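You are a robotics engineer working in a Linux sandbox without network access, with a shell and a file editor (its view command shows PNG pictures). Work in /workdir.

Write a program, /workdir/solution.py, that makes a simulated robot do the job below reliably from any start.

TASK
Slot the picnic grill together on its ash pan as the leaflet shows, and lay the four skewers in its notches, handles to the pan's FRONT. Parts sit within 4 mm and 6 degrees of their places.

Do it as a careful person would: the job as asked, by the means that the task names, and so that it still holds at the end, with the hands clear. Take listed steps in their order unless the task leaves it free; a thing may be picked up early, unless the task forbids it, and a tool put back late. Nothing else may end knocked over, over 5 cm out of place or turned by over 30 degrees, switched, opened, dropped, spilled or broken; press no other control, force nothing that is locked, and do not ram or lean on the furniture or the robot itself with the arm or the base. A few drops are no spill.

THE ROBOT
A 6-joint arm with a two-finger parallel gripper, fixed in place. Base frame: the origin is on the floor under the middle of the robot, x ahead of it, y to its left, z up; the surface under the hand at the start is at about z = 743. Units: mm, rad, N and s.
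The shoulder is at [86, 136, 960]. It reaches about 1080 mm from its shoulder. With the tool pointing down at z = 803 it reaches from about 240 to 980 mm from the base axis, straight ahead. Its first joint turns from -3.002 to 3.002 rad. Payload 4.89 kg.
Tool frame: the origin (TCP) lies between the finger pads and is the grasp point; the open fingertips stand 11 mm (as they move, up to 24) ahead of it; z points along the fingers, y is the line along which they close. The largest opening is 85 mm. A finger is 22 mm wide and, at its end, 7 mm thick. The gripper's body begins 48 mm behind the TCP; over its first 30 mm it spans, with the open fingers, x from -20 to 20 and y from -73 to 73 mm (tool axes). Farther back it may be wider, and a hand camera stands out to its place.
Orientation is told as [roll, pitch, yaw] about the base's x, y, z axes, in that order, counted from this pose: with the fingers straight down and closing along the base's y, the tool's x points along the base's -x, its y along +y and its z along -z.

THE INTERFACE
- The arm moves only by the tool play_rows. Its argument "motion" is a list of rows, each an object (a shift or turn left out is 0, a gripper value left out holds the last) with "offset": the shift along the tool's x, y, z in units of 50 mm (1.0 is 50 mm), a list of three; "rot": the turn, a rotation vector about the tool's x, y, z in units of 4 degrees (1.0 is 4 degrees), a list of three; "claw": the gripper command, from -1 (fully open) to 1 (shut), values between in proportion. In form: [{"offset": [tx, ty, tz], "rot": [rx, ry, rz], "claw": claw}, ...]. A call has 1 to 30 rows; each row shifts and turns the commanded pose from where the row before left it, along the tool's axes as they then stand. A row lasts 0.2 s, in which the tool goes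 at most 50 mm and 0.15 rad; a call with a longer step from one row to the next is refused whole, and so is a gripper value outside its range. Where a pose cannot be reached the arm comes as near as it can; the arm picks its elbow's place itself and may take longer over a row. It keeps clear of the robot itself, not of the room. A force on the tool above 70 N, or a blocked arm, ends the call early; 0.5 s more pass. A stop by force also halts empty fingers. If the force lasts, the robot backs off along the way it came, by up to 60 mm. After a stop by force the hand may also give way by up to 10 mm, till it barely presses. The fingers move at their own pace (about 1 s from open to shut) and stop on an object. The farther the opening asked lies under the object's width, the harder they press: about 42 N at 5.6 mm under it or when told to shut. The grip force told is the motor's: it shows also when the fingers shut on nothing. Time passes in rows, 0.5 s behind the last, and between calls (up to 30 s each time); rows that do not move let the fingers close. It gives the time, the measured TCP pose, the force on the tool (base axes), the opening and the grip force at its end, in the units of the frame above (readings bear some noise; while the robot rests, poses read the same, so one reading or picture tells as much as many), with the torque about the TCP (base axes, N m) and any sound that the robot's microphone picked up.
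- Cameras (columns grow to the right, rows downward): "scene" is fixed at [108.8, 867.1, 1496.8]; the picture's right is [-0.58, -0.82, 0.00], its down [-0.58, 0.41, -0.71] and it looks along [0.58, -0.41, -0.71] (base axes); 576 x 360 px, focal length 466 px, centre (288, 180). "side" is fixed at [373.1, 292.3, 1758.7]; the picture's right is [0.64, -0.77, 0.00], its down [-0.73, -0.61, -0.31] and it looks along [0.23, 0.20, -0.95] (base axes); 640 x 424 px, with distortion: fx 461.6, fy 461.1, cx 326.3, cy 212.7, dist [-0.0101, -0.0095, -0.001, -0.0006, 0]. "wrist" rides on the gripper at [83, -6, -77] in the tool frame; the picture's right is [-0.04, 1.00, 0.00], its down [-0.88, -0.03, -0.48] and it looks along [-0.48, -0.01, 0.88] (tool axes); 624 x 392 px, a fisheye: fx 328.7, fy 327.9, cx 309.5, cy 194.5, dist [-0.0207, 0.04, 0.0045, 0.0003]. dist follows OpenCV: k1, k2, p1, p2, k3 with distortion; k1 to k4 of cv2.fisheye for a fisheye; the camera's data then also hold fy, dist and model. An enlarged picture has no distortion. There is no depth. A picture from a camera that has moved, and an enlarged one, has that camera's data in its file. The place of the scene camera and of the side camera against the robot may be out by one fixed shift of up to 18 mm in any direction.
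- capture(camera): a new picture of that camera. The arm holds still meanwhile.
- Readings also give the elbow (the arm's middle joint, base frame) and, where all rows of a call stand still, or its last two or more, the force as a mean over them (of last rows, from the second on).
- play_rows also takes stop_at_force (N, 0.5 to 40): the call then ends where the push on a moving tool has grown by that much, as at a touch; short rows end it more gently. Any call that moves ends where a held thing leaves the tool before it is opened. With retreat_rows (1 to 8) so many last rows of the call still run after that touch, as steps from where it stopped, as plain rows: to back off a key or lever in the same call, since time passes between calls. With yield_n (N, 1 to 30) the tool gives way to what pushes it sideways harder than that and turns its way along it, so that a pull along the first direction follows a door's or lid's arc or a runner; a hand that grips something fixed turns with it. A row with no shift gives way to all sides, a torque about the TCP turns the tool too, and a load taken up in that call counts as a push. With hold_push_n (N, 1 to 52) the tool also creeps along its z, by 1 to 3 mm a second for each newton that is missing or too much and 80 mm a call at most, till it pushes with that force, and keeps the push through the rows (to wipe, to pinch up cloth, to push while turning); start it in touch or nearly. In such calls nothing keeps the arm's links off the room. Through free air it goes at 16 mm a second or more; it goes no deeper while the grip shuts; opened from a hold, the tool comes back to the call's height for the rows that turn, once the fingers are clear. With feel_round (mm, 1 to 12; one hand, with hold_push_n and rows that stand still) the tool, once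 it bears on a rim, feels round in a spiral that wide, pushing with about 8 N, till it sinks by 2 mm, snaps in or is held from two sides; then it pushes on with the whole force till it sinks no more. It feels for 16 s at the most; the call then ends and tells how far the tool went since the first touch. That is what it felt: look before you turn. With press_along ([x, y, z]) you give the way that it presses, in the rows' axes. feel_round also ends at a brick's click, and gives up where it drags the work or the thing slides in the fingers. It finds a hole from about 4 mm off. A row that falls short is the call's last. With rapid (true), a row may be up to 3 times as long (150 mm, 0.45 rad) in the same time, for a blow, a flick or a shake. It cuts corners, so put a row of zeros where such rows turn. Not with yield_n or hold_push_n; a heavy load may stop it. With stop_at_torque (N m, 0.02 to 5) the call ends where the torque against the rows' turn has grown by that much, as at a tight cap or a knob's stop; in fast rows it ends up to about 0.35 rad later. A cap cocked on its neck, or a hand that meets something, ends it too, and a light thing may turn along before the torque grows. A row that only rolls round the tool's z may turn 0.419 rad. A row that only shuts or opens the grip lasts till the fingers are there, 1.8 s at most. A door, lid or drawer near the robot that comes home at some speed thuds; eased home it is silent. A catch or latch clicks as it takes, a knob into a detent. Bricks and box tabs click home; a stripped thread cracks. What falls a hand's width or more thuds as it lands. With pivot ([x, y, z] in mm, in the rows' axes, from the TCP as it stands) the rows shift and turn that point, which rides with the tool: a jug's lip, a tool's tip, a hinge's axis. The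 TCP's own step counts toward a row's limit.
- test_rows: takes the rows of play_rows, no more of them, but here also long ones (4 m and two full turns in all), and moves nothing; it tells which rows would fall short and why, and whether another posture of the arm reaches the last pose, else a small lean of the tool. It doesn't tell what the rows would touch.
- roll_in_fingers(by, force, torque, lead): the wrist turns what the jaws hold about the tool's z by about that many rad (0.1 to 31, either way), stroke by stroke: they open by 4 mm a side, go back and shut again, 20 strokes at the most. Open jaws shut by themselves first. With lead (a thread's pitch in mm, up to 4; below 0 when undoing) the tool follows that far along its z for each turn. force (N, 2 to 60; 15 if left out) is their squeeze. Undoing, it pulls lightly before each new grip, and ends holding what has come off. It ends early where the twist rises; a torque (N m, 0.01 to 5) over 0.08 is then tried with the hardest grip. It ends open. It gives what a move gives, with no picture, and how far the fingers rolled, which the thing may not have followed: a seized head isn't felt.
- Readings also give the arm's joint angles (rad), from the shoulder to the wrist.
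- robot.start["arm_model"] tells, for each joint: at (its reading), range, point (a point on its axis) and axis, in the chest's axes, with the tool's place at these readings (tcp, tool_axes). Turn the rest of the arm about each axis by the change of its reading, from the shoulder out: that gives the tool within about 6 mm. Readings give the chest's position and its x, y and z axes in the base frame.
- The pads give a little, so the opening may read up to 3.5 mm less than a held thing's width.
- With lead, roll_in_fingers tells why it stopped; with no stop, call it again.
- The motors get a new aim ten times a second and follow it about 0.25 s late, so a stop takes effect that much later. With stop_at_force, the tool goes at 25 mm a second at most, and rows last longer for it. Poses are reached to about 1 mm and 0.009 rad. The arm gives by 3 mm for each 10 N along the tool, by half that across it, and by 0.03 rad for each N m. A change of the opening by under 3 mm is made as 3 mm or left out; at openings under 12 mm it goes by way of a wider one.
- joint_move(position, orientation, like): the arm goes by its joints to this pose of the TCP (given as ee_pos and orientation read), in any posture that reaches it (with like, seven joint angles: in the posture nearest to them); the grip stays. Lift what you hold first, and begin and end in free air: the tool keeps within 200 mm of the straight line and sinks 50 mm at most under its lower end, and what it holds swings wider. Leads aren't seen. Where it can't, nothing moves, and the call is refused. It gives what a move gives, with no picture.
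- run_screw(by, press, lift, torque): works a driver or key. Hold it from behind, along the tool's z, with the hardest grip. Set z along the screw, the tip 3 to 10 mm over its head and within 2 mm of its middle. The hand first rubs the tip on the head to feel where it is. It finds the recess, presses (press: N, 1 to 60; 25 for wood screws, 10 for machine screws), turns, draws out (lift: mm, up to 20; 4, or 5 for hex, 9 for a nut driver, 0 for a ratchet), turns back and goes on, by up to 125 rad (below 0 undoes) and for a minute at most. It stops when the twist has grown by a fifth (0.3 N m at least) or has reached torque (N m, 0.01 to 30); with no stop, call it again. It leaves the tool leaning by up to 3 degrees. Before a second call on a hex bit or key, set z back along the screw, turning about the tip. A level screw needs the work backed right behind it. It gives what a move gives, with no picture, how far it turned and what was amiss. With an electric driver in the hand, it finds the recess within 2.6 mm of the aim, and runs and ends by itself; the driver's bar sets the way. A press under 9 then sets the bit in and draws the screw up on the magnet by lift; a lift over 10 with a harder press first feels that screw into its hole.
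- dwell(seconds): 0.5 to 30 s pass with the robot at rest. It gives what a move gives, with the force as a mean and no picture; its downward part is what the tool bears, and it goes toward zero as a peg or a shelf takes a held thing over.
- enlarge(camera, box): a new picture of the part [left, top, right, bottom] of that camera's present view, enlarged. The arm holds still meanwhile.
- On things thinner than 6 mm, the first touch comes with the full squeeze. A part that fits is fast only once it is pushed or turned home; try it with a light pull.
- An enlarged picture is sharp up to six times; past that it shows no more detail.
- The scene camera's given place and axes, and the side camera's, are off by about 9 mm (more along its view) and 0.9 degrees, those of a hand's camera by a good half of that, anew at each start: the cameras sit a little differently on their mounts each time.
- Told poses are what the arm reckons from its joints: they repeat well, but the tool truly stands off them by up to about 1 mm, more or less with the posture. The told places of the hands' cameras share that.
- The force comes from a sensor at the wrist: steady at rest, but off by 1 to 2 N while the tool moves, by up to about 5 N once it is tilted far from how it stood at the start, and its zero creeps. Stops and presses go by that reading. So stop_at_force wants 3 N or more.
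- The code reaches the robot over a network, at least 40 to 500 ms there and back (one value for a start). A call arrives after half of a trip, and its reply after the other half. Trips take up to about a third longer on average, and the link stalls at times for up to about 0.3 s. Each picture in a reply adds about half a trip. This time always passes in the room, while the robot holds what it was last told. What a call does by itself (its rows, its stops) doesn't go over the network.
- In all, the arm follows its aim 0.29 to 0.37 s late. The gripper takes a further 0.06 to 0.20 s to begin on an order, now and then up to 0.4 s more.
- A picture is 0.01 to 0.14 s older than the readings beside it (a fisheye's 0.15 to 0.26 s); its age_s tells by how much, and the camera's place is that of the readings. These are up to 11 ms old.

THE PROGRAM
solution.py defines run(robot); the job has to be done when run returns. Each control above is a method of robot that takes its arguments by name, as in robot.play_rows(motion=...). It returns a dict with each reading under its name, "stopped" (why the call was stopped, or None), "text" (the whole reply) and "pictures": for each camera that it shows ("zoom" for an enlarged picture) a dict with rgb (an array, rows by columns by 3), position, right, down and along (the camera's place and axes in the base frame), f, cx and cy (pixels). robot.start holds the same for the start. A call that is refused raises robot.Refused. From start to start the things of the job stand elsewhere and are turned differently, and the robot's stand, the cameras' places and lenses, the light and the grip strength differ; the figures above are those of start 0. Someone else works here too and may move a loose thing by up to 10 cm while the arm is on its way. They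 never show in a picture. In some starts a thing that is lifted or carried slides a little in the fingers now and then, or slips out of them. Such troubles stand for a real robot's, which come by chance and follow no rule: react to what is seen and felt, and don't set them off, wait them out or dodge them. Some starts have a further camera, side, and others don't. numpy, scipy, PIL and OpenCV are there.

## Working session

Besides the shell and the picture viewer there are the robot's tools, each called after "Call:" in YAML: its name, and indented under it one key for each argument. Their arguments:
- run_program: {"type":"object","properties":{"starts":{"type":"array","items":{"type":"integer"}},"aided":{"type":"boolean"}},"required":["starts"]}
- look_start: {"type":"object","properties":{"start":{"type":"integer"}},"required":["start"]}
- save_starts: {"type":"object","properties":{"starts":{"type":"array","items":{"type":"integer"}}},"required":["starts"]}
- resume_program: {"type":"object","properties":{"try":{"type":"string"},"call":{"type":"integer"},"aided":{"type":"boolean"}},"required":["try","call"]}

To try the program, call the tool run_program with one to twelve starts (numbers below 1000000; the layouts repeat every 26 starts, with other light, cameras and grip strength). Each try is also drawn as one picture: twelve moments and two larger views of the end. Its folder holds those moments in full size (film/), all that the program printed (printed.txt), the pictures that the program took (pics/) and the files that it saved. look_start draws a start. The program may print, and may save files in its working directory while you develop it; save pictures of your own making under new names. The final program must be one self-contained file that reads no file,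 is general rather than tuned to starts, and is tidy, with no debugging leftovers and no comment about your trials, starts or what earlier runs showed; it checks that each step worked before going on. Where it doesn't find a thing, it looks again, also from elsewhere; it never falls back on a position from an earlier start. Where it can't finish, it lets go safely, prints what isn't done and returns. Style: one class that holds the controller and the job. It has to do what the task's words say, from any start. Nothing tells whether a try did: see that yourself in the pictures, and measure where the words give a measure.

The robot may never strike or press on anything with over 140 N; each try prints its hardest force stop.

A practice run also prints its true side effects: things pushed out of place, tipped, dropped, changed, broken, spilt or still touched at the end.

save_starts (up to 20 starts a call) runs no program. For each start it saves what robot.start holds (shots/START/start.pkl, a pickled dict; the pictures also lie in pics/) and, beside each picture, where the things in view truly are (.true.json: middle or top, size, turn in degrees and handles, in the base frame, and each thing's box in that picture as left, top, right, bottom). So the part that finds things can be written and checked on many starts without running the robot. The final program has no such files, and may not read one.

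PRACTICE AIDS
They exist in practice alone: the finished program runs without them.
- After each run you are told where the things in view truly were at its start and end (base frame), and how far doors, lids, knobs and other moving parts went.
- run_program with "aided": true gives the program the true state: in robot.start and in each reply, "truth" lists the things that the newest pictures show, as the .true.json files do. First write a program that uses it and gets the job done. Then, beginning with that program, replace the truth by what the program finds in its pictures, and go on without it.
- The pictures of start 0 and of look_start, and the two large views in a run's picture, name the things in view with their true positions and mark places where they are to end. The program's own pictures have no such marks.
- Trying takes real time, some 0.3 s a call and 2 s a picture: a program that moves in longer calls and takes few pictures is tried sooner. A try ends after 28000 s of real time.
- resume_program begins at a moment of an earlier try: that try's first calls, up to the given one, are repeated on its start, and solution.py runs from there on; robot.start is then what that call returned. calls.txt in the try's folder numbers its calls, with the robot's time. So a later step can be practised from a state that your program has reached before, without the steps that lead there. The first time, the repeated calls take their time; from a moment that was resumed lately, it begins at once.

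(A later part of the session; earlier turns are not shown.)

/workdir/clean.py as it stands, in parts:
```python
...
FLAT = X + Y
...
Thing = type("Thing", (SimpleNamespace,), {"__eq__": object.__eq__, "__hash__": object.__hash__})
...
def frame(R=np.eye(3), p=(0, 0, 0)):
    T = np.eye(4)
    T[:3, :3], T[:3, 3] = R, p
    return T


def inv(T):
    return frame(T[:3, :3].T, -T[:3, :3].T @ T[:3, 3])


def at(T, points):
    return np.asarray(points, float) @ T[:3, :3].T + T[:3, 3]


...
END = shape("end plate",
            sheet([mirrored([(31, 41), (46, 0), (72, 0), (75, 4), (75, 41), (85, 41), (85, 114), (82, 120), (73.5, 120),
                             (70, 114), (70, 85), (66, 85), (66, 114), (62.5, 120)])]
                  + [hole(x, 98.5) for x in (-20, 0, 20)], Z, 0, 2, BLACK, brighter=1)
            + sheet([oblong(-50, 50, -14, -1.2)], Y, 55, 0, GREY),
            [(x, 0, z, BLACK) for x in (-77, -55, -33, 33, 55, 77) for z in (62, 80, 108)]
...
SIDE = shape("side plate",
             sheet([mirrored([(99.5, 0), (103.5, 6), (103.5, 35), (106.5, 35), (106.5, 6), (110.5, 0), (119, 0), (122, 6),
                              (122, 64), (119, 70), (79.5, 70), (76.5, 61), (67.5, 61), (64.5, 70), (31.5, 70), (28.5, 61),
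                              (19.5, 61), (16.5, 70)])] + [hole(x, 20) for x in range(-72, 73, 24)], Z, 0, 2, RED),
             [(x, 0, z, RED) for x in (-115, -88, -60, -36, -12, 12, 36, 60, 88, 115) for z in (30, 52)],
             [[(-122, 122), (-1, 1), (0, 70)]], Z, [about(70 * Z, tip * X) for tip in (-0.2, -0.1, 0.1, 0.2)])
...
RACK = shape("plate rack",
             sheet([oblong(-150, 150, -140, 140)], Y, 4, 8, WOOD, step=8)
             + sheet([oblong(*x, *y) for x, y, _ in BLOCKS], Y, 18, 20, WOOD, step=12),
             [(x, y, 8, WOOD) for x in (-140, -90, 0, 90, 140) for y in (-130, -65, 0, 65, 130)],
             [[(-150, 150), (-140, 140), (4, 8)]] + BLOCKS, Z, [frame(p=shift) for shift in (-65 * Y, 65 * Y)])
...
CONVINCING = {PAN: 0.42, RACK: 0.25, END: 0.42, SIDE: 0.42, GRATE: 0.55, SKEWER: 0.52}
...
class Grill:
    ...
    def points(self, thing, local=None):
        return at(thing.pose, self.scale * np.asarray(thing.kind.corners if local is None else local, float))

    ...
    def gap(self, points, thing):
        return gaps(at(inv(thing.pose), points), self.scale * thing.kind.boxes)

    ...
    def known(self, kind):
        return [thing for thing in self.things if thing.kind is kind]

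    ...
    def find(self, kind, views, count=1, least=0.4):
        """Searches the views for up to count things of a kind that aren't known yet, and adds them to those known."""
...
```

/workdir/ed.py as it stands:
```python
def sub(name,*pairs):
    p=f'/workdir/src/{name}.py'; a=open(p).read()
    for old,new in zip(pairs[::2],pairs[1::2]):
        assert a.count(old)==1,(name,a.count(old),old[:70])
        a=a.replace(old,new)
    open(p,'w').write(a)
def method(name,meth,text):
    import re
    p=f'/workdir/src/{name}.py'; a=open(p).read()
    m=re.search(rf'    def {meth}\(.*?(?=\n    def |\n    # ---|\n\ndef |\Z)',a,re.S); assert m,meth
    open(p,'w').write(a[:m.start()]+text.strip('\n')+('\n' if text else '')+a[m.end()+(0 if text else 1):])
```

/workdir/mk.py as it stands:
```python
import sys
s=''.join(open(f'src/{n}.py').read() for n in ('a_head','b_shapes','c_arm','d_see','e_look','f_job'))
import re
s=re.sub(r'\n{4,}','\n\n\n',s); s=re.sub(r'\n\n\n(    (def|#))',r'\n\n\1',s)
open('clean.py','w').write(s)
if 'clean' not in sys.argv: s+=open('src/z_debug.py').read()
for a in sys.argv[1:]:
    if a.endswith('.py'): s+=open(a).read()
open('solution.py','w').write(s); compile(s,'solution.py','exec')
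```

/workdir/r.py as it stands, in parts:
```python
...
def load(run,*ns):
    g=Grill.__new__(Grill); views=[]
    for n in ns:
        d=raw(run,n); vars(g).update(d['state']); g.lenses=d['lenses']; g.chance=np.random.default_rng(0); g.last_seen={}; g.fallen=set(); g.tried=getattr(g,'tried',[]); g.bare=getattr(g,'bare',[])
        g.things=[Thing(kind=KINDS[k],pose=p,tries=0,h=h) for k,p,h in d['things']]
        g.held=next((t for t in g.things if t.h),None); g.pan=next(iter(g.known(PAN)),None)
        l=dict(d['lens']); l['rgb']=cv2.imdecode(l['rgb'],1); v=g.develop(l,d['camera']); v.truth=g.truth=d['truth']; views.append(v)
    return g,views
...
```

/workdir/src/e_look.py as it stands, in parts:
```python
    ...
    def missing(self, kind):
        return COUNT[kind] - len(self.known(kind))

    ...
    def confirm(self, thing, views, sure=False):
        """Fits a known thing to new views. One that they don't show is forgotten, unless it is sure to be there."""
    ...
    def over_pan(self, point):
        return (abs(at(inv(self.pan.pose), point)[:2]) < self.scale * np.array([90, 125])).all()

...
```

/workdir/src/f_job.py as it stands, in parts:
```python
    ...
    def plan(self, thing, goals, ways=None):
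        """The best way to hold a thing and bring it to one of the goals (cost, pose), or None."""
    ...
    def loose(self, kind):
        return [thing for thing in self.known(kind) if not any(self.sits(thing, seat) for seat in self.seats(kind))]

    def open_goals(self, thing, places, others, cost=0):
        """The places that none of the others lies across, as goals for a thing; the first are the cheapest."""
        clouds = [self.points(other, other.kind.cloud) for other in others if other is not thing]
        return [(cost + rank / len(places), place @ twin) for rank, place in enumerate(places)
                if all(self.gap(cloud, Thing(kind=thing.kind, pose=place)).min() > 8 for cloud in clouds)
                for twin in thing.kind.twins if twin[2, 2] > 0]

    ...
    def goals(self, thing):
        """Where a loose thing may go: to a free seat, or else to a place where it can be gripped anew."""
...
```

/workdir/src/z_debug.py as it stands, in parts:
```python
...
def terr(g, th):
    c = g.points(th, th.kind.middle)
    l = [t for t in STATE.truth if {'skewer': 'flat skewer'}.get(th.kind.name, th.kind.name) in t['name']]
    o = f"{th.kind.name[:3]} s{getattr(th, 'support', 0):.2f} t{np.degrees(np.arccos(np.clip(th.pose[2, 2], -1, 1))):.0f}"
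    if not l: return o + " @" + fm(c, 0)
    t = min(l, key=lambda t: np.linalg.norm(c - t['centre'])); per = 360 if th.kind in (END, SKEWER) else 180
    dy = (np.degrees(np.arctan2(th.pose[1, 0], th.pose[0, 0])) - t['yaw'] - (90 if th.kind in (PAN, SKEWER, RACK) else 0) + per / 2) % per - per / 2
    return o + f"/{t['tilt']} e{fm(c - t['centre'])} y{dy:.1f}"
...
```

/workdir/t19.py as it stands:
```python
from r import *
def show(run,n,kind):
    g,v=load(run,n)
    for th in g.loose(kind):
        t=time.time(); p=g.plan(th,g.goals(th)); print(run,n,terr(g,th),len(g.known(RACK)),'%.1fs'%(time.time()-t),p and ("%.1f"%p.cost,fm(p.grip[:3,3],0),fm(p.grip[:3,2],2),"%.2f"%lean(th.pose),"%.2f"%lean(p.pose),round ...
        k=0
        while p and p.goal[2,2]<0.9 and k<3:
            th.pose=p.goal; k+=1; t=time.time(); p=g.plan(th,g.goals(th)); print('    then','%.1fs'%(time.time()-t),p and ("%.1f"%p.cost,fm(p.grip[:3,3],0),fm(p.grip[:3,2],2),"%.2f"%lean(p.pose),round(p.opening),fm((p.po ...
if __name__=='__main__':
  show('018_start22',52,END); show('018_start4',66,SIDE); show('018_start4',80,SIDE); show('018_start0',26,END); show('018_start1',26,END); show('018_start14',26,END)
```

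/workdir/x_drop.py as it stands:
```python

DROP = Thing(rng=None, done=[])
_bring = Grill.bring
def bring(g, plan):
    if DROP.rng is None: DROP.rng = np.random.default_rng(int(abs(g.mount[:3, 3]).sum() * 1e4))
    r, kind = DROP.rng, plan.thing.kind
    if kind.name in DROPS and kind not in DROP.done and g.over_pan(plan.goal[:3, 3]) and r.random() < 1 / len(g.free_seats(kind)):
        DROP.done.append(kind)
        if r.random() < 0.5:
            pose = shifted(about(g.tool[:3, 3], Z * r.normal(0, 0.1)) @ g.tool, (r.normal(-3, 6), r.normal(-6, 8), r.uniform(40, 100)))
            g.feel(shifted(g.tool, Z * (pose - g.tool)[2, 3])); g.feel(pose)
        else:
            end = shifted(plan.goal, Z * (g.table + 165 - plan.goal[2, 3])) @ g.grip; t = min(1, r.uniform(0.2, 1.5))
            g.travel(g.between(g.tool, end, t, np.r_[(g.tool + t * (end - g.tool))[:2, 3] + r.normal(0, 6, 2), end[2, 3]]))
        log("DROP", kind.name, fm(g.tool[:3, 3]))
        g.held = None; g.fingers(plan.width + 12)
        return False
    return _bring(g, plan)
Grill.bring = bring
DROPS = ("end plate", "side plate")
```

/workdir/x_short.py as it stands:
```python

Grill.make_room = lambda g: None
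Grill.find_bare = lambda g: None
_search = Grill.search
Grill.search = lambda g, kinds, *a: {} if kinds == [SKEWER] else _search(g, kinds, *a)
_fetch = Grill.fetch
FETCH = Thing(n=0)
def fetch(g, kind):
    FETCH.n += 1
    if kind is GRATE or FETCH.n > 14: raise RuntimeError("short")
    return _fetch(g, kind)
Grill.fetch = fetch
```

Call:
run_program:
  starts: [230,231,232,233,234,235,236,237]
  aided: true

```text
start 230: the program ran to its end; ended at 1580 s after 481 calls; force stops 0; side effects: none; picture: runs/026_start230/film.png
truly, at the start (base frame, mm): steel ash pan middle [591.0, 312.0, 764.0], turned -91.0 degrees; black end plate middle [637.0, 709.0, 817.0], turned -6.0 degrees; red side plate middle [624.0, 579.0, 791.0], turned -6.0 degrees; black end plate middle [630.0, 643.0, 817.0], turned -6.0 degrees; red side plate middle [617.0, 513.0, 791.0], turned 174.0 degrees; fire grate middle [563.0, -46.0, 771.0], turned -4.0 degrees; flat skewer middle [576.0, 129.0, 770.0], turned -94.0 degrees; flat skewer middle [574.0, 97.0, 770.0], turned -94.0 degrees; flat skewer middle [571.0, 65.0, 770.0], turned -94.0 degrees; flat skewer middle [569.0, 34.0, 770.0], turned -94.0 degrees
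truly, at the end (base frame, mm): steel ash pan middle [583.0, 291.0, 764.0], turned -95.0 degrees; black end plate middle [581.0, 647.0, 782.0], turned -6.0 degrees; red side plate middle [623.0, 589.0, 805.0], turned -6.0 degrees; black end plate middle [591.0, 390.0, 811.0], turned -5.0 degrees; red side plate middle [611.0, 524.0, 791.0], turned 173.0 degrees; fire grate middle [563.0, -46.0, 771.0], turned -4.0 degrees; flat skewer middle [576.0, 129.0, 770.0], turned -94.0 degrees; flat skewer middle [574.0, 97.0, 770.0], turned -94.0 degrees; flat skewer middle [571.0, 65.0, 770.0], turned -94.0 degrees; flat skewer middle [569.0, 34.0, 770.0], turned -94.0 degrees; plate rack middle [623.0, 627.0, 763.0], turned -97.0 degrees; picnic grill leaflet middle [923.0, 276.0, 878.0], turned -91.0 degrees; skewer board middle [568.0, 19.0, 758.0], turned -94.0 degrees
Not done: end plate, side plate, grate, skewer; 1 end plate(s) couldn't be seated.

start 231: the program ran to its end; ended at 1932 s after 561 calls; force stops 0; side effects: none; picture: runs/026_start231/film.png
truly, at the start (base frame, mm): steel ash pan middle [550.0, 216.0, 758.0], turned -90.0 degrees; black end plate middle [576.0, 631.0, 807.0], turned -11.0 degrees; red side plate middle [553.0, 510.0, 783.0], turned 169.0 degrees; black end plate middle [564.0, 569.0, 807.0], turned -11.0 degrees; red side plate middle [541.0, 448.0, 783.0], turned 169.0 degrees; fire grate middle [572.0, -147.0, 763.0], turned -175.0 degrees; flat skewer middle [543.0, 45.0, 760.0], turned -77.0 degrees; flat skewer middle [558.0, 4.0, 763.0], turned -85.0 degrees; flat skewer middle [561.0, -30.0, 763.0], turned -85.0 degrees; flat skewer middle [564.0, -63.0, 763.0], turned -86.0 degrees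; plate rack middle [559.0, 543.0, 756.0], turned -101.0 degrees
truly, at the end (base frame, mm): steel ash pan middle [520.0, 217.0, 758.0], turned -74.0 degrees; black end plate middle [495.0, 308.0, 802.0], turned 16.0 degrees; red side plate middle [553.0, 513.0, 783.0], turned 169.0 degrees; black end plate middle [483.0, 377.0, 759.0], turned -164.0 degrees; red side plate middle [541.0, 451.0, 783.0], turned 169.0 degrees; fire grate middle [572.0, -147.0, 763.0], turned -175.0 degrees; flat skewer middle [543.0, 45.0, 760.0], turned -77.0 degrees; flat skewer middle [558.0, 3.0, 763.0], turned -85.0 degrees; flat skewer middle [561.0, -30.0, 763.0], turned -85.0 degrees; flat skewer middle [564.0, -63.0, 763.0], turned -86.0 degrees; plate rack middle [560.0, 546.0, 756.0], turned -101.0 degrees; picnic grill leaflet middle [887.0, 241.0, 873.0], turned -91.0 degrees; skewer board middle [566.0, -79.0, 751.0], turned -85.0 degrees
Not done: end plate, side plate, grate, skewer; 1 end plate(s) couldn't be seated.

start 232: the program ran to its end; ended at 1089 s after 410 calls; force stops 0; side effects: none; picture: runs/026_start232/film.png
truly, at the start (base frame, mm): steel ash pan middle [615.0, 450.0, 765.0], turned -79.0 degrees; black end plate middle [561.0, 877.0, 817.0], turned 9.0 degrees; red side plate middle [581.0, 748.0, 792.0], turned 9.0 degrees; black end plate middle [571.0, 811.0, 817.0], turned 9.0 degrees; red side plate middle [591.0, 682.0, 792.0], turned -171.0 degrees; fire grate middle [667.0, 75.0, 771.0], turned -170.0 degrees; flat skewer middle [636.0, 257.0, 769.0], turned -80.0 degrees; flat skewer middle [641.0, 224.0, 769.0], turned -80.0 degrees; flat skewer middle [647.0, 191.0, 769.0], turned -78.0 degrees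; flat skewer middle [653.0, 158.0, 769.0], turned -80.0 degrees; skewer board middle [655.0, 143.0, 758.0], turned -80.0 degrees
truly, at the end (base frame, mm): steel ash pan middle [615.0, 450.0, 765.0], turned -79.0 degrees; black end plate middle [635.0, 352.0, 812.0], turned -169.0 degrees; red side plate middle [547.0, 437.0, 838.0], turned -79.0 degrees; black end plate middle [596.0, 550.0, 812.0], turned 11.0 degrees; red side plate middle [684.0, 464.0, 838.0], turned -79.0 degrees; fire grate middle [667.0, 75.0, 771.0], turned -170.0 degrees; flat skewer middle [636.0, 257.0, 769.0], turned -80.0 degrees; flat skewer middle [641.0, 224.0, 769.0], turned -80.0 degrees; flat skewer middle [647.0, 191.0, 769.0], turned -78.0 degrees; flat skewer middle [653.0, 158.0, 769.0], turned -80.0 degrees; picnic grill leaflet middle [930.0, 533.0, 880.0], turned -94.0 degrees; plate rack middle [575.0, 778.0, 764.0], turned -81.0 degrees; skewer board middle [655.0, 143.0, 758.0], turned -80.0 degrees
Not done: grate, skewer; short.

start 233: the program ran to its end; ended at 881 s after 345 calls; force stops 0; side effects: none; picture: runs/026_start233/film.png
truly, at the start (base frame, mm): steel ash pan middle [542.0, 329.0, 751.0], turned -88.0 degrees; black end plate middle [537.0, 745.0, 804.0], turned 5.0 degrees; red side plate middle [549.0, 614.0, 778.0], turned -175.0 degrees; black end plate middle [543.0, 678.0, 804.0], turned 5.0 degrees; red side plate middle [555.0, 547.0, 778.0], turned -175.0 degrees; fire grate middle [557.0, -45.0, 758.0], turned 1.0 degrees; flat skewer middle [554.0, 132.0, 756.0], turned -89.0 degrees; flat skewer middle [554.0, 100.0, 756.0], turned -89.0 degrees; flat skewer middle [555.0, 68.0, 756.0], turned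 -89.0 degrees; flat skewer middle [555.0, 35.0, 756.0], turned -89.0 degrees; skewer board middle [555.0, 20.0, 744.0], turned -89.0 degrees; picnic grill leaflet middle [893.0, 356.0, 865.0], turned -108.0 degrees
truly, at the end (base frame, mm): steel ash pan middle [542.0, 328.0, 751.0], turned -88.0 degrees; black end plate middle [538.0, 430.0, 799.0], turned 2.0 degrees; red side plate middle [472.0, 325.0, 825.0], turned -88.0 degrees; black end plate middle [546.0, 226.0, 799.0], turned -178.0 degrees; red side plate middle [612.0, 331.0, 825.0], turned -88.0 degrees; fire grate middle [557.0, -45.0, 758.0], turned 1.0 degrees; flat skewer middle [554.0, 132.0, 756.0], turned -89.0 degrees; flat skewer middle [554.0, 100.0, 756.0], turned -89.0 degrees; flat skewer middle [555.0, 68.0, 756.0], turned -89.0 degrees; flat skewer middle [555.0, 35.0, 756.0], turned -89.0 degrees; plate rack middle [546.0, 649.0, 749.0], turned -85.0 degrees; picnic grill leaflet middle [893.0, 356.0, 865.0], turned -108.0 degrees
Not done: grate, skewer; short.

start 234: the program ran to its end; ended at 1354 s after 406 calls; force stops 0; side effects: none; picture: runs/026_start234/film.png
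truly, at the start (base frame, mm): steel ash pan middle [692.0, 452.0, 762.0], turned -81.0 degrees; black end plate middle [623.0, 859.0, 814.0], turned -173.0 degrees; red side plate middle [612.0, 725.0, 789.0], turned 162.0 degrees; black end plate middle [632.0, 791.0, 814.0], turned -173.0 degrees; red side plate middle [650.0, 654.0, 789.0], turned -173.0 degrees; fire grate middle [700.0, 70.0, 767.0], turned 5.0 degrees; flat skewer middle [637.0, 273.0, 748.0], turned -85.0 degrees; flat skewer middle [687.0, 212.0, 765.0], turned -85.0 degrees; flat skewer middle [690.0, 181.0, 765.0], turned -85.0 degrees; flat skewer middle [693.0, 149.0, 765.0], turned -85.0 degrees; skewer board middle [694.0, 134.0, 754.0], turned -85.0 degrees
truly, at the end (base frame, mm): steel ash pan middle [692.0, 452.0, 762.0], turned -81.0 degrees; black end plate middle [584.0, 824.0, 778.0], turned -173.0 degrees; red side plate middle [601.0, 723.0, 782.0], turned 162.0 degrees; black end plate middle [707.0, 351.0, 810.0], turned -171.0 degrees; red side plate middle [649.0, 655.0, 789.0], turned -172.0 degrees; fire grate middle [700.0, 70.0, 767.0], turned 5.0 degrees; flat skewer middle [637.0, 273.0, 748.0], turned -85.0 degrees; flat skewer middle [687.0, 212.0, 765.0], turned -85.0 degrees; flat skewer middle [690.0, 181.0, 765.0], turned -85.0 degrees; flat skewer middle [693.0, 149.0, 765.0], turned -85.0 degrees; picnic grill leaflet middle [986.0, 498.0, 875.0], turned -86.0 degrees; plate rack middle [636.0, 760.0, 760.0], turned -82.0 degrees
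Not done: end plate, side plate, grate, skewer; 1 end plate(s) couldn't be seated.

start 235: the program ran to its end; ended at 1635 s after 546 calls; force stops 0; side effects: none; picture: runs/026_start235/film.png
truly, at the start (base frame, mm): steel ash pan middle [639.0, 414.0, 755.0], turned -84.0 degrees; black end plate middle [584.0, 855.0, 805.0], turned -1.0 degrees; red side plate middle [587.0, 736.0, 780.0], turned 19.0 degrees; black end plate middle [583.0, 791.0, 805.0], turned -1.0 degrees; red side plate middle [581.0, 666.0, 780.0], turned 179.0 degrees; fire grate middle [641.0, 50.0, 761.0], turned -178.0 degrees; flat skewer middle [635.0, 230.0, 762.0], turned -88.0 degrees; flat skewer middle [645.0, 199.0, 762.0], turned -89.0 degrees; flat skewer middle [637.0, 165.0, 762.0], turned -88.0 degrees; flat skewer middle [649.0, 138.0, 762.0], turned -89.0 degrees
truly, at the end (base frame, mm): steel ash pan middle [639.0, 412.0, 755.0], turned -84.0 degrees; black end plate middle [630.0, 509.0, 800.0], turned 6.0 degrees; red side plate middle [707.0, 419.0, 825.0], turned 96.0 degrees; black end plate middle [649.0, 316.0, 800.0], turned -174.0 degrees; red side plate middle [582.0, 679.0, 764.0], turned -1.0 degrees; fire grate middle [641.0, 50.0, 761.0], turned -178.0 degrees; flat skewer middle [635.0, 230.0, 762.0], turned -88.0 degrees; flat skewer middle [645.0, 199.0, 762.0], turned -89.0 degrees; flat skewer middle [637.0, 165.0, 762.0], turned -88.0 degrees; flat skewer middle [649.0, 138.0, 762.0], turned -89.0 degrees; picnic grill leaflet middle [997.0, 485.0, 870.0], turned -92.0 degrees; plate rack middle [582.0, 755.0, 753.0], turned -91.0 degrees; skewer board middle [639.0, 117.0, 749.0], turned -88.0 degrees
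Not done: side plate, grate, skewer; short.

start 236: the program ran to its end; ended at 764 s after 289 calls; force stops 0; side effects: none; picture: runs/026_start236/film.png
truly, at the start (base frame, mm): steel ash pan middle [553.0, 340.0, 761.0], turned -84.0 degrees; black end plate middle [514.0, 738.0, 813.0], turned 4.0 degrees; red side plate middle [523.0, 609.0, 788.0], turned -176.0 degrees; black end plate middle [519.0, 673.0, 813.0], turned 4.0 degrees; red side plate middle [528.0, 544.0, 788.0], turned -176.0 degrees; fire grate middle [537.0, -42.0, 767.0], turned 174.0 degrees; flat skewer middle [557.0, 141.0, 767.0], turned -96.0 degrees; flat skewer middle [553.0, 108.0, 767.0], turned -96.0 degrees; flat skewer middle [550.0, 75.0, 767.0], turned -96.0 degrees; flat skewer middle [546.0, 42.0, 767.0], turned -96.0 degrees; skewer board middle [544.0, 26.0, 755.0], turned -96.0 degrees
truly, at the end (base frame, mm): steel ash pan middle [550.0, 306.0, 761.0], turned -79.0 degrees; black end plate middle [531.0, 405.0, 808.0], turned 11.0 degrees; red side plate middle [482.0, 294.0, 834.0], turned 101.0 degrees; black end plate middle [569.0, 208.0, 808.0], turned -169.0 degrees; red side plate middle [618.0, 319.0, 834.0], turned -79.0 degrees; fire grate middle [540.0, -56.0, 767.0], turned 176.0 degrees; flat skewer middle [556.0, 128.0, 767.0], turned -95.0 degrees; flat skewer middle [553.0, 95.0, 767.0], turned -95.0 degrees; flat skewer middle [550.0, 61.0, 767.0], turned -95.0 degrees; flat skewer middle [547.0, 28.0, 767.0], turned -95.0 degrees; plate rack middle [521.0, 645.0, 760.0], turned -86.0 degrees; picnic grill leaflet middle [889.0, 321.0, 876.0], turned -78.0 degrees; skewer board middle [546.0, 12.0, 755.0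], turned -95.0 degrees
Not done: grate, skewer; short.

start 237: the program ran to its end; ended at 833 s after 303 calls; force stops 0; side effects: none; picture: runs/026_start237/film.png
truly, at the start (base frame, mm): steel ash pan middle [673.0, 334.0, 755.0], turned -87.0 degrees; black end plate middle [651.0, 707.0, 803.0], turned -1.0 degrees; red side plate middle [650.0, 587.0, 779.0], turned -1.0 degrees; black end plate middle [651.0, 646.0, 803.0], turned -1.0 degrees; red side plate middle [650.0, 506.0, 779.0], turned 5.0 degrees; fire grate middle [685.0, -64.0, 761.0], turned -177.0 degrees; flat skewer middle [651.0, 173.0, 742.0], turned 91.0 degrees; flat skewer middle [670.0, 93.0, 762.0], turned -90.0 degrees; flat skewer middle [695.0, 62.0, 762.0], turned -85.0 degrees; flat skewer middle [693.0, 25.0, 762.0], turned -87.0 degrees; skewer board middle [693.0, 9.0, 749.0], turned -87.0 degrees
truly, at the end (base frame, mm): steel ash pan middle [673.0, 334.0, 755.0], turned -88.0 degrees; black end plate middle [670.0, 428.0, 798.0], turned 2.0 degrees; red side plate middle [738.0, 337.0, 822.0], turned -88.0 degrees; black end plate middle [677.0, 241.0, 798.0], turned -178.0 degrees; red side plate middle [610.0, 331.0, 822.0], turned -88.0 degrees; fire grate middle [685.0, -64.0, 761.0], turned -177.0 degrees; flat skewer middle [651.0, 173.0, 742.0], turned 91.0 degrees; flat skewer middle [670.0, 93.0, 762.0], turned -90.0 degrees; flat skewer middle [695.0, 62.0, 762.0], turned -85.0 degrees; flat skewer middle [693.0, 25.0, 762.0], turned -87.0 degrees; plate rack middle [651.0, 620.0, 753.0], turned -91.0 degrees; picnic grill leaflet middle [1005.0, 364.0, 870.0], turned -99.0 degrees
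Not done: grate, skewer; short.
```

```bash
cd /workdir && cat sd.py; python3 sd.py 026 16 230 231 234 235 | cut -c1-175
```

```text
# drop summary
import sys,glob,re
for d in sorted(glob.glob(f'runs/{sys.argv[1]}_*'),key=lambda d:int(d.split('start')[1])):
    if len(sys.argv)>3 and d.split('start')[1] not in sys.argv[3:]: continue
    L=open(d+'/log.txt').read().split('\n'); print('==',d[5:],L[-2]); on=False; n=0; last=''; v=''
    for l in L:
        m=re.search(r' (v\d+) ',l); v=m.group(1) if m else v
        on|='DROP' in l or 'left the' in l or 'draw_rack' in l
        if on and re.search(r'!!|STOP|take|drag|put |lift|DROP|Error|draw_rack|dbgerr|plan NONE|find v\d+ [a-z ]+$',l):
            if 'plan NONE' in l and not re.search(r'e\[-?\d\.\d -?\d\.\d',l): continue
            k=re.sub(r'[-\d.]+','',l)
            if k==last and 'take' not in l: continue
            last=k; n+=1
            l=re.sub(r' F\[.*| plate|; the commanded.*|cost | g\d+\.\d| spare \d+','',l)
            if n<=int(sys.argv[2]): print(' ',l.split('#')[1][:140],v)
== 026_start230 1579#481 END cpu 486 mem 315
  62 DROP end [633.4 704.5 930.6] v22
  63 put False left[39.9 286.0 84.1] v22
  93 take end True 6.7 G[0 0 136] z[0.18 0.00 -0.98] lean 0.03 to 0.00 goal 0.00 open 22 off[-1.0 -0.4 0.0] w4.0 v32
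  114 put True left[0.1 0.4 0.3] v34
  137 drag 3.9 by [-133 14 0]  v41
  163 feel STOP [-2 -1 9] v51
  165 drag 6.1 by [133 -13 0]  v51
  304 feel STOP [-1 -1 9] v101
  306 drag 14.2 by [22 10 0]  v101
  332 feel STOP [-3 -1 9] v111
  334 drag 16.2 by [133 -13 0]  v111
  391 take end True 22.9 G[0 -5 80] z[0.00 -0.92 -0.39] lean 1.17 to 1.17 goal 1.32 open 85 off[-0.6 -1.6 -4.2] w74.3 v131
  398 travel STOP [-1 2 10] v131
  410 put False left[-0.1 0.0 80.0] v131
  414 travel STOP [0 1 55] v131
  415 feel STOP [-0 1 87] v131
== 026_start231 1932#561 END cpu 513 mem 316
  98 DROP end [559.1 170.6 994.4] v28
  99 !! ['heard: thud'] [559.1, 170.7, 994.4] v28
  99 put False left[10.2 55.6 162.4] v28
  134 drag 10.1 by [50 -49 0]  v41
  168 take end True 9.2 G[0 1 77] z[0.00 -0.99 0.11] lean 1.76 to 1.76 goal 1.52 open 85 off[-1.4 -1.4 -12.0] w66.0 v54
  170 !! ['stopped in row 17: the held thing left the tool v54
  170 lift False v54
  205 take end True 9.3 G[0 1 77] z[0.00 -0.99 0.11] lean 1.76 to 1.76 goal 1.52 open 85 off[-2.2 -2.7 -12.7] w64.8 v67
  207 !! ['stopped in row 16: the held thing left the tool v67
  207 lift False v67
  263 take end True 10.0 G[6 1 77] z[0.00 -0.96 0.27] lean 1.76 to 1.76 goal 1.72 open 85 off[-1.2 -1.8 -12.9] w55.6 v90
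  267 !! ['heard: thud', 'stopped in row 8: the held thing left the tool v90
  267 travel STOP [8 -370 -18] v90
  267 put False left[8.3 -369.9 51.6] v90
  325 take end True 10.6 G[12 3 76] z[0.00 -0.98 0.19] lean 1.76 to 1.76 goal 1.52 open 85 off[-1.2 -3.8 -8.8] w62.4 v114
  335 travel STOP [-3 1 38] v114
== 026_start234 1353#406 END cpu 445 mem 318
  63 DROP end [596.8 826.0 969.0] v22
  64 !! ['heard: thud'] [596.8, 826.0, 968.9] v22
  64 put False left[-91.0 486.1 103.0] v22
  127 feel STOP [14 -26 24] v48
  128 take end False 12.5 G[10 0 126] z[0.18 0.00 -0.98] lean -1.14 to -0.80 goal 0.00 open 22 off[1.5 37.3 -88.1] w22.8 v48
  150 drag 6.6 by [133 12 0]  v55
  176 feel STOP [9 -23 34] v65
  177 take end False 13.1 G[0 0 118] z[0.00 0.00 -1.00] lean -1.14 to -0.60 goal 0.00 open 33 off[0.1 56.1 -81.6] w32.0 v65
  199 drag 4.3 by [-69 -9 0]  v72
  225 feel STOP [-24 -30 37] v82
  226 take end False 9.1 G[50 0 126] z[-0.51 0.00 -0.86] lean -1.24 to -0.60 goal -0.00 open 31 off[11.6 -68.2 -89.7] w32.0 v82
  246 feel STOP [-14 -30 42] v89
  247 take end False 11.0 G[50 0 126] z[-0.35 0.00 -0.94] lean -1.24 to -0.60 goal -0.00 open 31 off[6.9 -68.3 -87.1] w31.6 v89
  263 plan NONE 2 end s0.49 t65/65 e[-0.3 -0.8 1.3] y-0.1  v96
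  272 take end True 12.8 G[50 0 126] z[-0.51 0.00 -0.86] lean -1.13 to -0.60 goal -0.00 open 27 off[-4.6 -30.1 -25.6] w2.0 v96
  288 put True left[0.7 -0.1 0.5] v98
== 026_start235 1634#546 END cpu 184 mem 315
  70 draw_rack None  v27
  90 take end True 1.5 G[0 0 98] z[0.35 0.00 -0.94] lean 0.02 to 0.04 goal 0.02 open 22 off[1.6 0.4 0.3] w2.0 v33
  101 draw_rack None  v36
  117 take end True 2.9 G[-10 0 111] z[0.66 0.00 -0.75] lean 0.04 to 0.04 goal 0.00 open 22 off[-0.4 0.8 -0.1] w2.0 v40
  140 put True left[-0.4 0.3 -0.4] v42
  159 take end True 0.5 G[0 0 90] z[0.35 0.00 -0.94] lean 0.04 to 0.04 goal -0.00 open 22 off[-1.6 -0.1 -0.4] w2.0 v46
  170 DROP end [622.2 483.5 993.2] v46
  171 !! ['heard: thud'] [622.2, 483.5, 993.3] v46
  171 put False left[-28.8 171.7 162.4] v46
  212 take end True 10.6 G[-9 3 79] z[-0.24 -0.97 -0.08] lean 1.57 to 1.57 goal 1.72 open 85 off[-1.4 -0.5 -2.4] w78.5 v62
  224 put True left[0.4 0.0 5.6] v62
  251 take end True 3.7 G[0 0 119] z[-0.18 0.00 -0.98] lean 1.33 to 0.80 goal -0.00 open 27 off[-4.5 16.1 -21.8] w2.0 v69
  266 put True left[-0.4 -0.6 -0.4] v71
  291 take side True 0.8 G[0 0 49] z[0.00 0.00 -1.00] lean 0.04 to 0.04 goal -0.00 open 22 off[-0.3 -0.0 -1.7] w2.0 v78
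  304 DROP side [578.8 631.0 888.9] v78
  305 put False left[-127.6 209.1 49.3] v78
```

```bash
cd /workdir && python3 sd.py 026 60 235 | tail -n +17 | cut -c1-175; python3 sd.py 026 60 234 | tail -n +17 | cut -c1-175;  python3 sd.py 026 60 230 | tail -n +17 | cut -c1-175; cat v.py; python3 v.py 026 230:41 230:131 231:54 231:53 234:48 235:90
```

```text
  305 put False left[-127.6 209.1 49.3] v78
  338 take side True 1.0 G[-10 0 49] z[0.18 0.00 -0.98] lean 0.81 to 0.60 goal 0.00 open 23 off[0.1 -4.0 -6.6] w2.0 v88
  351 put True left[0.6 0.1 -1.4] v90
  375 drag 11.9 by [-70 -4 0]  v97
  432 take side True 10.1 G[-8 14 34] z[-0.24 -0.97 0.02] lean 1.43 to 1.43 goal 1.17 open 79 off[-0.6 -0.9 -5.1] w68.4 v117
  434 !! ['stopped in row 5: the held thing left the tool v117
  434 lift False v117
  467 take side False 9.9 G[6 12 34] z[0.00 -1.00 0.01] lean 1.42 to 1.42 goal 1.17 open 79 off[0.8 1.9 -56.8] w79.2 v127
  490 take side True 11.2 G[19 15 34] z[0.24 -0.97 0.00] lean 1.41 to 1.41 goal 1.17 open 79 off[2.0 0.6 -3.5] w68.4 v134
  492 !! ['stopped in row 19: the held thing left the tool v134
  492 lift False v134
  524 take side True 11.7 G[-19 -13 35] z[-0.24 0.97 -0.04] lean -1.37 to -1.37 goal -1.17 open 79 off[-1.1 -0.6 -3.4] w68.8 v144
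  538 put True left[-0.0 -0.5 1.2] v144
  288 put True left[0.7 -0.1 0.5] v98
  311 feel STOP [6 -14 25] v105
  312 take end False 3.9 G[-10 0 112] z[0.18 0.00 -0.98] lean -1.27 to -0.60 goal 0.00 open 43 off[3.5 66.2 -62.6] w43.2 v105
  333 feel STOP [2 -14 22] v112
  334 take end False 5.0 G[-10 0 126] z[0.00 0.00 -1.00] lean -1.27 to -0.60 goal 0.00 open 32 off[0.2 70.9 -56.7] w32.0 v112
  355 feel STOP [1 -11 16] v119
  356 take end False 5.2 G[-30 0 112] z[0.00 0.00 -1.00] lean -1.27 to -0.60 goal 0.00 open 43 off[-0.6 67.0 -51.6] w43.5 v119
  377 feel STOP [4 -12 22] v126
  378 take end False 5.9 G[-10 0 112] z[0.18 0.00 -0.98] lean -1.27 to -0.60 goal 0.00 open 43 off[3.6 67.0 -58.9] w43.5 v126
  399 feel STOP [1 -10 17] v133
  400 take end False 6.3 G[10 0 132] z[0.00 0.00 -1.00] lean -1.27 to -0.60 goal 0.00 open 28 off[-0.3 72.7 -49.3] w28.1 v133
  415 feel STOP [-0 1 87] v131
  447 take end False 2.1 G[0 0 95] z[0.00 0.00 -1.00] lean 0.94 to 0.30 goal -0.00 open 53 off[-1.3 45.3 -73.1] w52.5 v140
  475 take end False 3.7 G[10 0 95] z[0.18 0.00 -0.98] lean 1.10 to 0.30 goal -0.00 open 68 off[-1.3 53.6 -75.3] w67.2 v147
from r import *
ims=[]
for a in sys.argv[2:]:
    s,n=a.split(':'); run=f'{sys.argv[1]}_start{s}'
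    if int(n)<0: n=len(glob.glob(f'runs/{run}/v*.pkl'))+1+int(n)
    g,(v,)=load(run,int(n)); im=draw(g,v,[t for t in g.things if t.kind in (END,SIDE,SKEWER,GRATE)]); cv2.putText(im,f'{s}:{n}',(8,30),0,1,(0,255,255),2); ims.append(im)
mont(ims,'/workdir/pics/a.png',min(3,len(ims)),0.7 if len(ims)>2 else 1)
```

View /workdir/pics/a.png

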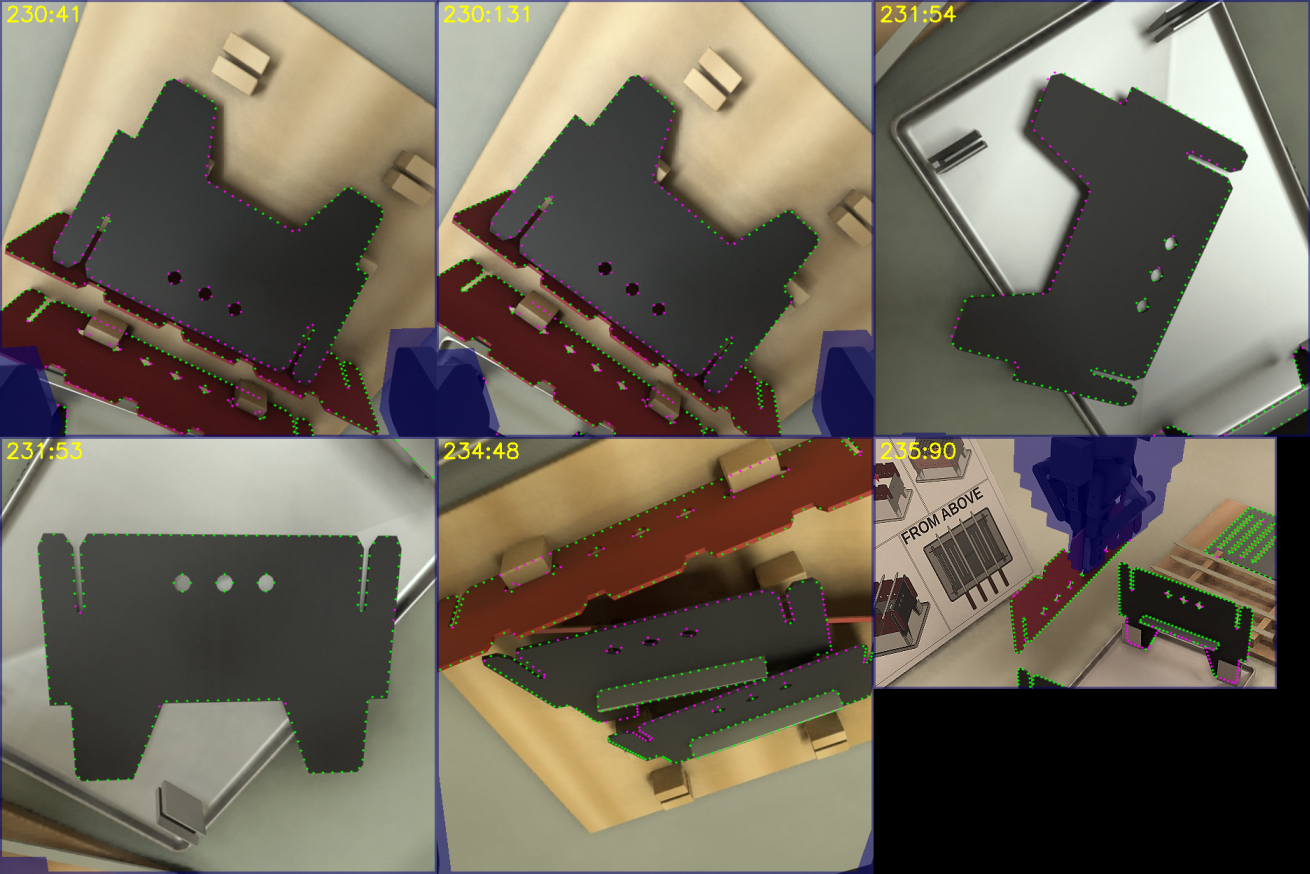

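```bash
cd /workdir && grep -v effort runs/026_start231/log.txt | awk -F'#' '{split($2,a," "); if (a[1]>=155 && a[1]<=172) print}' | cut -c1-220; grep -h -E "take .* open (7|8)[0-9] " -A6 runs/02[16]*/log.txt runs/019*/log.txt | grep -E "take|left the" | sed -E 's/ F\[.*//; s/ plate| cost| spare [0-9]+//g; s/^[0-9]+#[0-9]+ //; s/!! .*left the.*/   LEFT/' | awk '/LEFT/{printf " LEFT"; next}{printf "\n%s",$0}' | cut -c1-150; python3 - <<'E'
from t19 import *
print()
g,v=load('026_start231',53,54); th,=g.loose(END); g.confirm(th,v); p=g.plan(th,g.goals(th)); T=inv(g.pan.pose)@p.entry@p.grip; print(p.cost,p.width,T.round(2),g.scale, terr(g,g.pan))
print(at(T,[(x,y,11) for y in (-46,46) for x in (-11,11)]).round(1)); print(at(inv(g.pan.pose),g.points(th,[(0,0,41),(0,0,120)])).round(1))
E
```

```text
459#158 confirm v52 True sid s0.73 t0/0 e[0.3 0.3 -0.6] y0.3  
459#158 confirm v52 True sid s0.73 t0/0 e[0.2 0.1 -1.3] y0.3  
459#158 confirm v52 True pla s0.64 t0/0 e[0.5 -0.2 2.2] y0.3  
471#162 confirm v54 True end s0.79 t101/101 e[0.5 0.1 1.2] y-0.2  
492#168 fingers shut 66.0 
492#168 take end plate True cost 9.2 G[0 1 77] z[0.00 -0.99 0.11] lean 1.76 to 1.76 goal 1.52 open 85 spare 284 off[-1.4 -1.4 -12.0] w66.0 g20.4 F[0.0 -4.6 15.8] 
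493#169 strain [2.0 -6.5 18.8][0.53 0.63 0.05][568.7 210.8 766.4] 
497#170 !! ['stopped in row 17: the held thing left the tool; the commanded pose is now the measured one'] [567.6, 211.3, 783.8]
497#170 lift False F[-0.2 1.3 1.4] 

take end True 10.8 G[0 -0 82] z[0.00 -0.97 0.23] lean 1.56 to 1.56 goal 1.72 open 85 off[1.7 -0.5 1.3] w80.0 g38.3 LEFT
take side True 7.0 G[0 1 35] z[0.00 0.97 -0.23] lean -1.58 to -1.58 goal -1.17 open 79 off[0.1 1.2 -0.7] w68.8 g32.3
take end True 9.7 G[0 -6 80] z[0.00 -0.97 -0.26] lean 1.55 to 1.55 goal 1.32 open 85 off[0.4 -0.8 -0.3] w79.6 g24.5 LEFT
!! ["out of reach, approached as far as the arm can: row 1 (row 1: the arm can't take that pose from this posture; "] [618.8, 689.5, 811.2]
take end True 10.5 G[-6 -7 84] z[0.00 -0.96 0.28] lean 1.78 to 1.78 goal 1.72 open 85 off[0.5 -0.6 -0.3] w78.8 g24.6
take side True 6.5 G[0 5 36] z[0.00 -1.00 -0.03] lean 1.55 to 1.55 goal 1.17 open 82 off[-1.4 1.0 -1.7] w71.5 g24.7
take end True 22.9 G[0 -5 80] z[0.00 -0.92 -0.39] lean 1.17 to 1.17 goal 1.32 open 85 off[-0.6 -1.6 -4.2] w74.3 g32.0
take end True 9.2 G[0 1 77] z[0.00 -0.99 0.11] lean 1.76 to 1.76 goal 1.52 open 85 off[-1.4 -1.4 -12.0] w66.0 g20.4 LEFT
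take end True 9.3 G[0 1 77] z[0.00 -0.99 0.11] lean 1.76 to 1.76 goal 1.52 open 85 off[-2.2 -2.7 -12.7] w64.8 g20.4 LEFT
take end True 10.0 G[6 1 77] z[0.00 -0.96 0.27] lean 1.76 to 1.76 goal 1.72 open 85 off[-1.2 -1.8 -12.9] w55.6 g16.9 LEFT
take end True 10.6 G[12 3 76] z[0.00 -0.98 0.19] lean 1.76 to 1.76 goal 1.52 open 85 off[-1.2 -3.8 -8.8] w62.4 g20.0
take side True 7.0 G[0 10 36] z[0.00 -1.00 -0.03] lean 1.78 to 1.78 goal 1.17 open 82 off[0.5 -0.1 -0.7] w72.9 g26.0 LEFT
take side True 7.0 G[0 10 36] z[0.00 -1.00 -0.03] lean 1.78 to 1.78 goal 1.17 open 82 off[0.1 0.4 -0.1] w72.5 g25.5
take end True 10.6 G[-9 3 79] z[-0.24 -0.97 -0.08] lean 1.57 to 1.57 goal 1.72 open 85 off[-1.4 -0.5 -2.4] w78.5 g32.5
take side True 10.1 G[-8 14 34] z[-0.24 -0.97 0.02] lean 1.43 to 1.43 goal 1.17 open 79 off[-0.6 -0.9 -5.1] w68.4 g31.8 LEFT
take side False 9.9 G[6 12 34] z[0.00 -1.00 0.01] lean 1.42 to 1.42 goal 1.17 open 79 off[0.8 1.9 -56.8] w79.2 g0.1
take side True 11.2 G[19 15 34] z[0.24 -0.97 0.00] lean 1.41 to 1.41 goal 1.17 open 79 off[2.0 0.6 -3.5] w68.4 g32.3 LEFT
take side True 11.7 G[-19 -13 35] z[-0.24 0.97 -0.04] lean -1.37 to -1.37 goal -1.17 open 79 off[-1.1 -0.6 -3.4] w68.8 g32.4
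take end True 10.9 G[12 -0 76] z[0.00 -0.95 -0.31] lean 0.94 to 0.94 goal 1.32 open 83 off[-1.1 -1.4 -0.9] w72.3 g21.1
take side False 22.9 G[-13 15 33] z[0.46 -0.89 0.06] lean 1.72 to 1.72 goal 1.02 open 79 off[3.1 2.7 -60.1] w78.8 g0.0
take end True 18.9 G[12 -7 79] z[0.00 -0.88 -0.47] lean 1.17 to 1.17 goal 1.32 open 84 off[-1.3 0.6 -6.9] w72.8 g25.1
take end True 11.0 G[12 3 81] z[0.00 -1.00 0.00] lean 1.73 to 1.73 goal 1.32 open 85 off[1.3 0.8 -0.7] w81.3 g42.4
take end True 11.1 G[3 11 80] z[-0.24 -0.97 -0.02] lean 1.63 to 1.63 goal 1.32 open 85 off[-0.3 -0.7 0.3] w80.3 g32.9
take side True 10.6 G[-6 3 34] z[0.00 -0.95 -0.31] lean 1.57 to 1.57 goal 1.02 open 74 off[-0.5 -0.8 -1.4] w63.2 g33.9
take end True 10.8 G[0 7 82] z[0.00 -1.00 0.04] lean 1.77 to 1.77 goal 1.32 open 85 off[-0.0 0.1 0.0] w81.9 g24.7
take side False 24.8 G[-0 10 33] z[0.46 -0.85 0.24] lean 1.60 to 1.60 goal 2.15 open 80 off[0.3 -0.2 -70.9] w79.3 g0.0 LEFT
take side False 25.7 G[20 9 33] z[0.46 -0.83 0.31] lean 1.60 to 1.60 goal 2.15 open 78 off[4.7 0.8 -64.6] w78.5 g0.1

9.153898814726965 76.85008864770343 [[-8.000e-01 -6.000e-01  5.000e-02  1.783e+01]
 [-6.000e-01  8.000e-01 -6.000e-02 -6.010e+00]
 [-1.000e-02 -8.000e-02 -1.000e+00  1.380e+01]
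 [ 0.000e+00  0.000e+00  0.000e+00  1.000e+00]] 0.9636911531791003 ash s0.00 t0/0 e[-0.4 0.3 -0.2] y-0.1
[[ 54.7 -36.7   6.6]
 [ 37.2 -50.    6.4]
 [ -0.3  36.6  -0.8]
 [-17.9  23.4  -0.9]]
[[ 40.  -35.6  20.3]
 [ -4.9  24.2   6. ]]
```

```bash
cd /workdir && python3 - <<'E'
import ed
ed.sub('e_look','''                if np.linalg.norm((plate.pose[:3, 3] - spot) * FLAT) < 150 and not self.confirm(plate, views):
                    self.find(kind, views, 1, CONVINCING[kind])
''','''                if np.linalg.norm((plate.pose[:3, 3] - spot) * FLAT) < 150:
                    self.confirm(plate, views)
            self.find(kind, views, self.missing(kind), CONVINCING[kind])
''')
ed.sub('b_shapes','''BLOCKS = [[(x - 12, x + 12), (y - 12.5, y + 12.5), (8, 33)] for x in (-60, 60) for y in (-97.5, -32.5, 32.5, 97.5)]''',
'''SLOTS = -97.5, 97.5, -32.5, 32.5
BLOCKS = [[(x - 12, x + 12), (y - 12.5, y + 12.5), (8, 33)] for x in (-60, 60) for y in SLOTS]''')
ed.sub('f_job','< (7 if self.over_pan(plan.goal[:3, 3]) else 25)','< (7 if plan.goal[2, 2] > 0.95 else 25)',
'''    # ------------------------------------------------------------------ the job
''','''    def clearing(self, fallen):
        """A plan to move a side plate that a fallen end plate lies against to another slot of the rack, or None."""
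        slots = [rack.pose @ frame(p=self.scale * (y * Y + 8 * Z)) for rack in self.known(RACK) for y in SLOTS]
        plates = [Thing(kind=plate.kind, pose=plate.pose) for plate in self.known(END) + self.known(SIDE)]
        for plate in self.known(SIDE):
            if plate.pose[2, 2] > 0.95 and self.gap(self.points(fallen, END.cloud), plate).min() < 15:
                if plan := self.plan(plate, self.open_goals(plate, slots, plates)):
                    return plan
        return None

    # ------------------------------------------------------------------ the job
''',
'''        if kind in (END, SIDE) and abs(thing.pose[2, 1]) > 0.8 and cost > 12.5:
            slide''','''        if kind is END and cost > 12.5 and (clearing := self.clearing(thing)):
            plan = clearing
        elif kind in (END, SIDE) and abs(thing.pose[2, 1]) > 0.8 and cost > 12.5:
            slide''')
E
cat > x_rack.py <<'E'

DROPS = ("end plate",)
E
sed -i 's/if r.random() < 0.5:/if r.random() < NEAR:/' x_drop.py; echo "NEAR = 0.5" >> x_drop.py; echo "NEAR = 0.8" >> x_rack.py
sed -i 's/FETCH.n > 14/FETCH.n > 16/' x_short.py
python3 mk.py x_drop.py x_short.py x_rack.py; python3 - <<'E'
from r import *
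g,v=load('026_start230',41); th,=g.loose(END); p=g.clearing(th); print(p and (p.cost,(p.goal-p.pose)[:3,3]))
E
```

```text
(np.float64(7.830198330296062), array([1.34833839e+01, 1.34257938e+02, 8.63713458e-02]))
```

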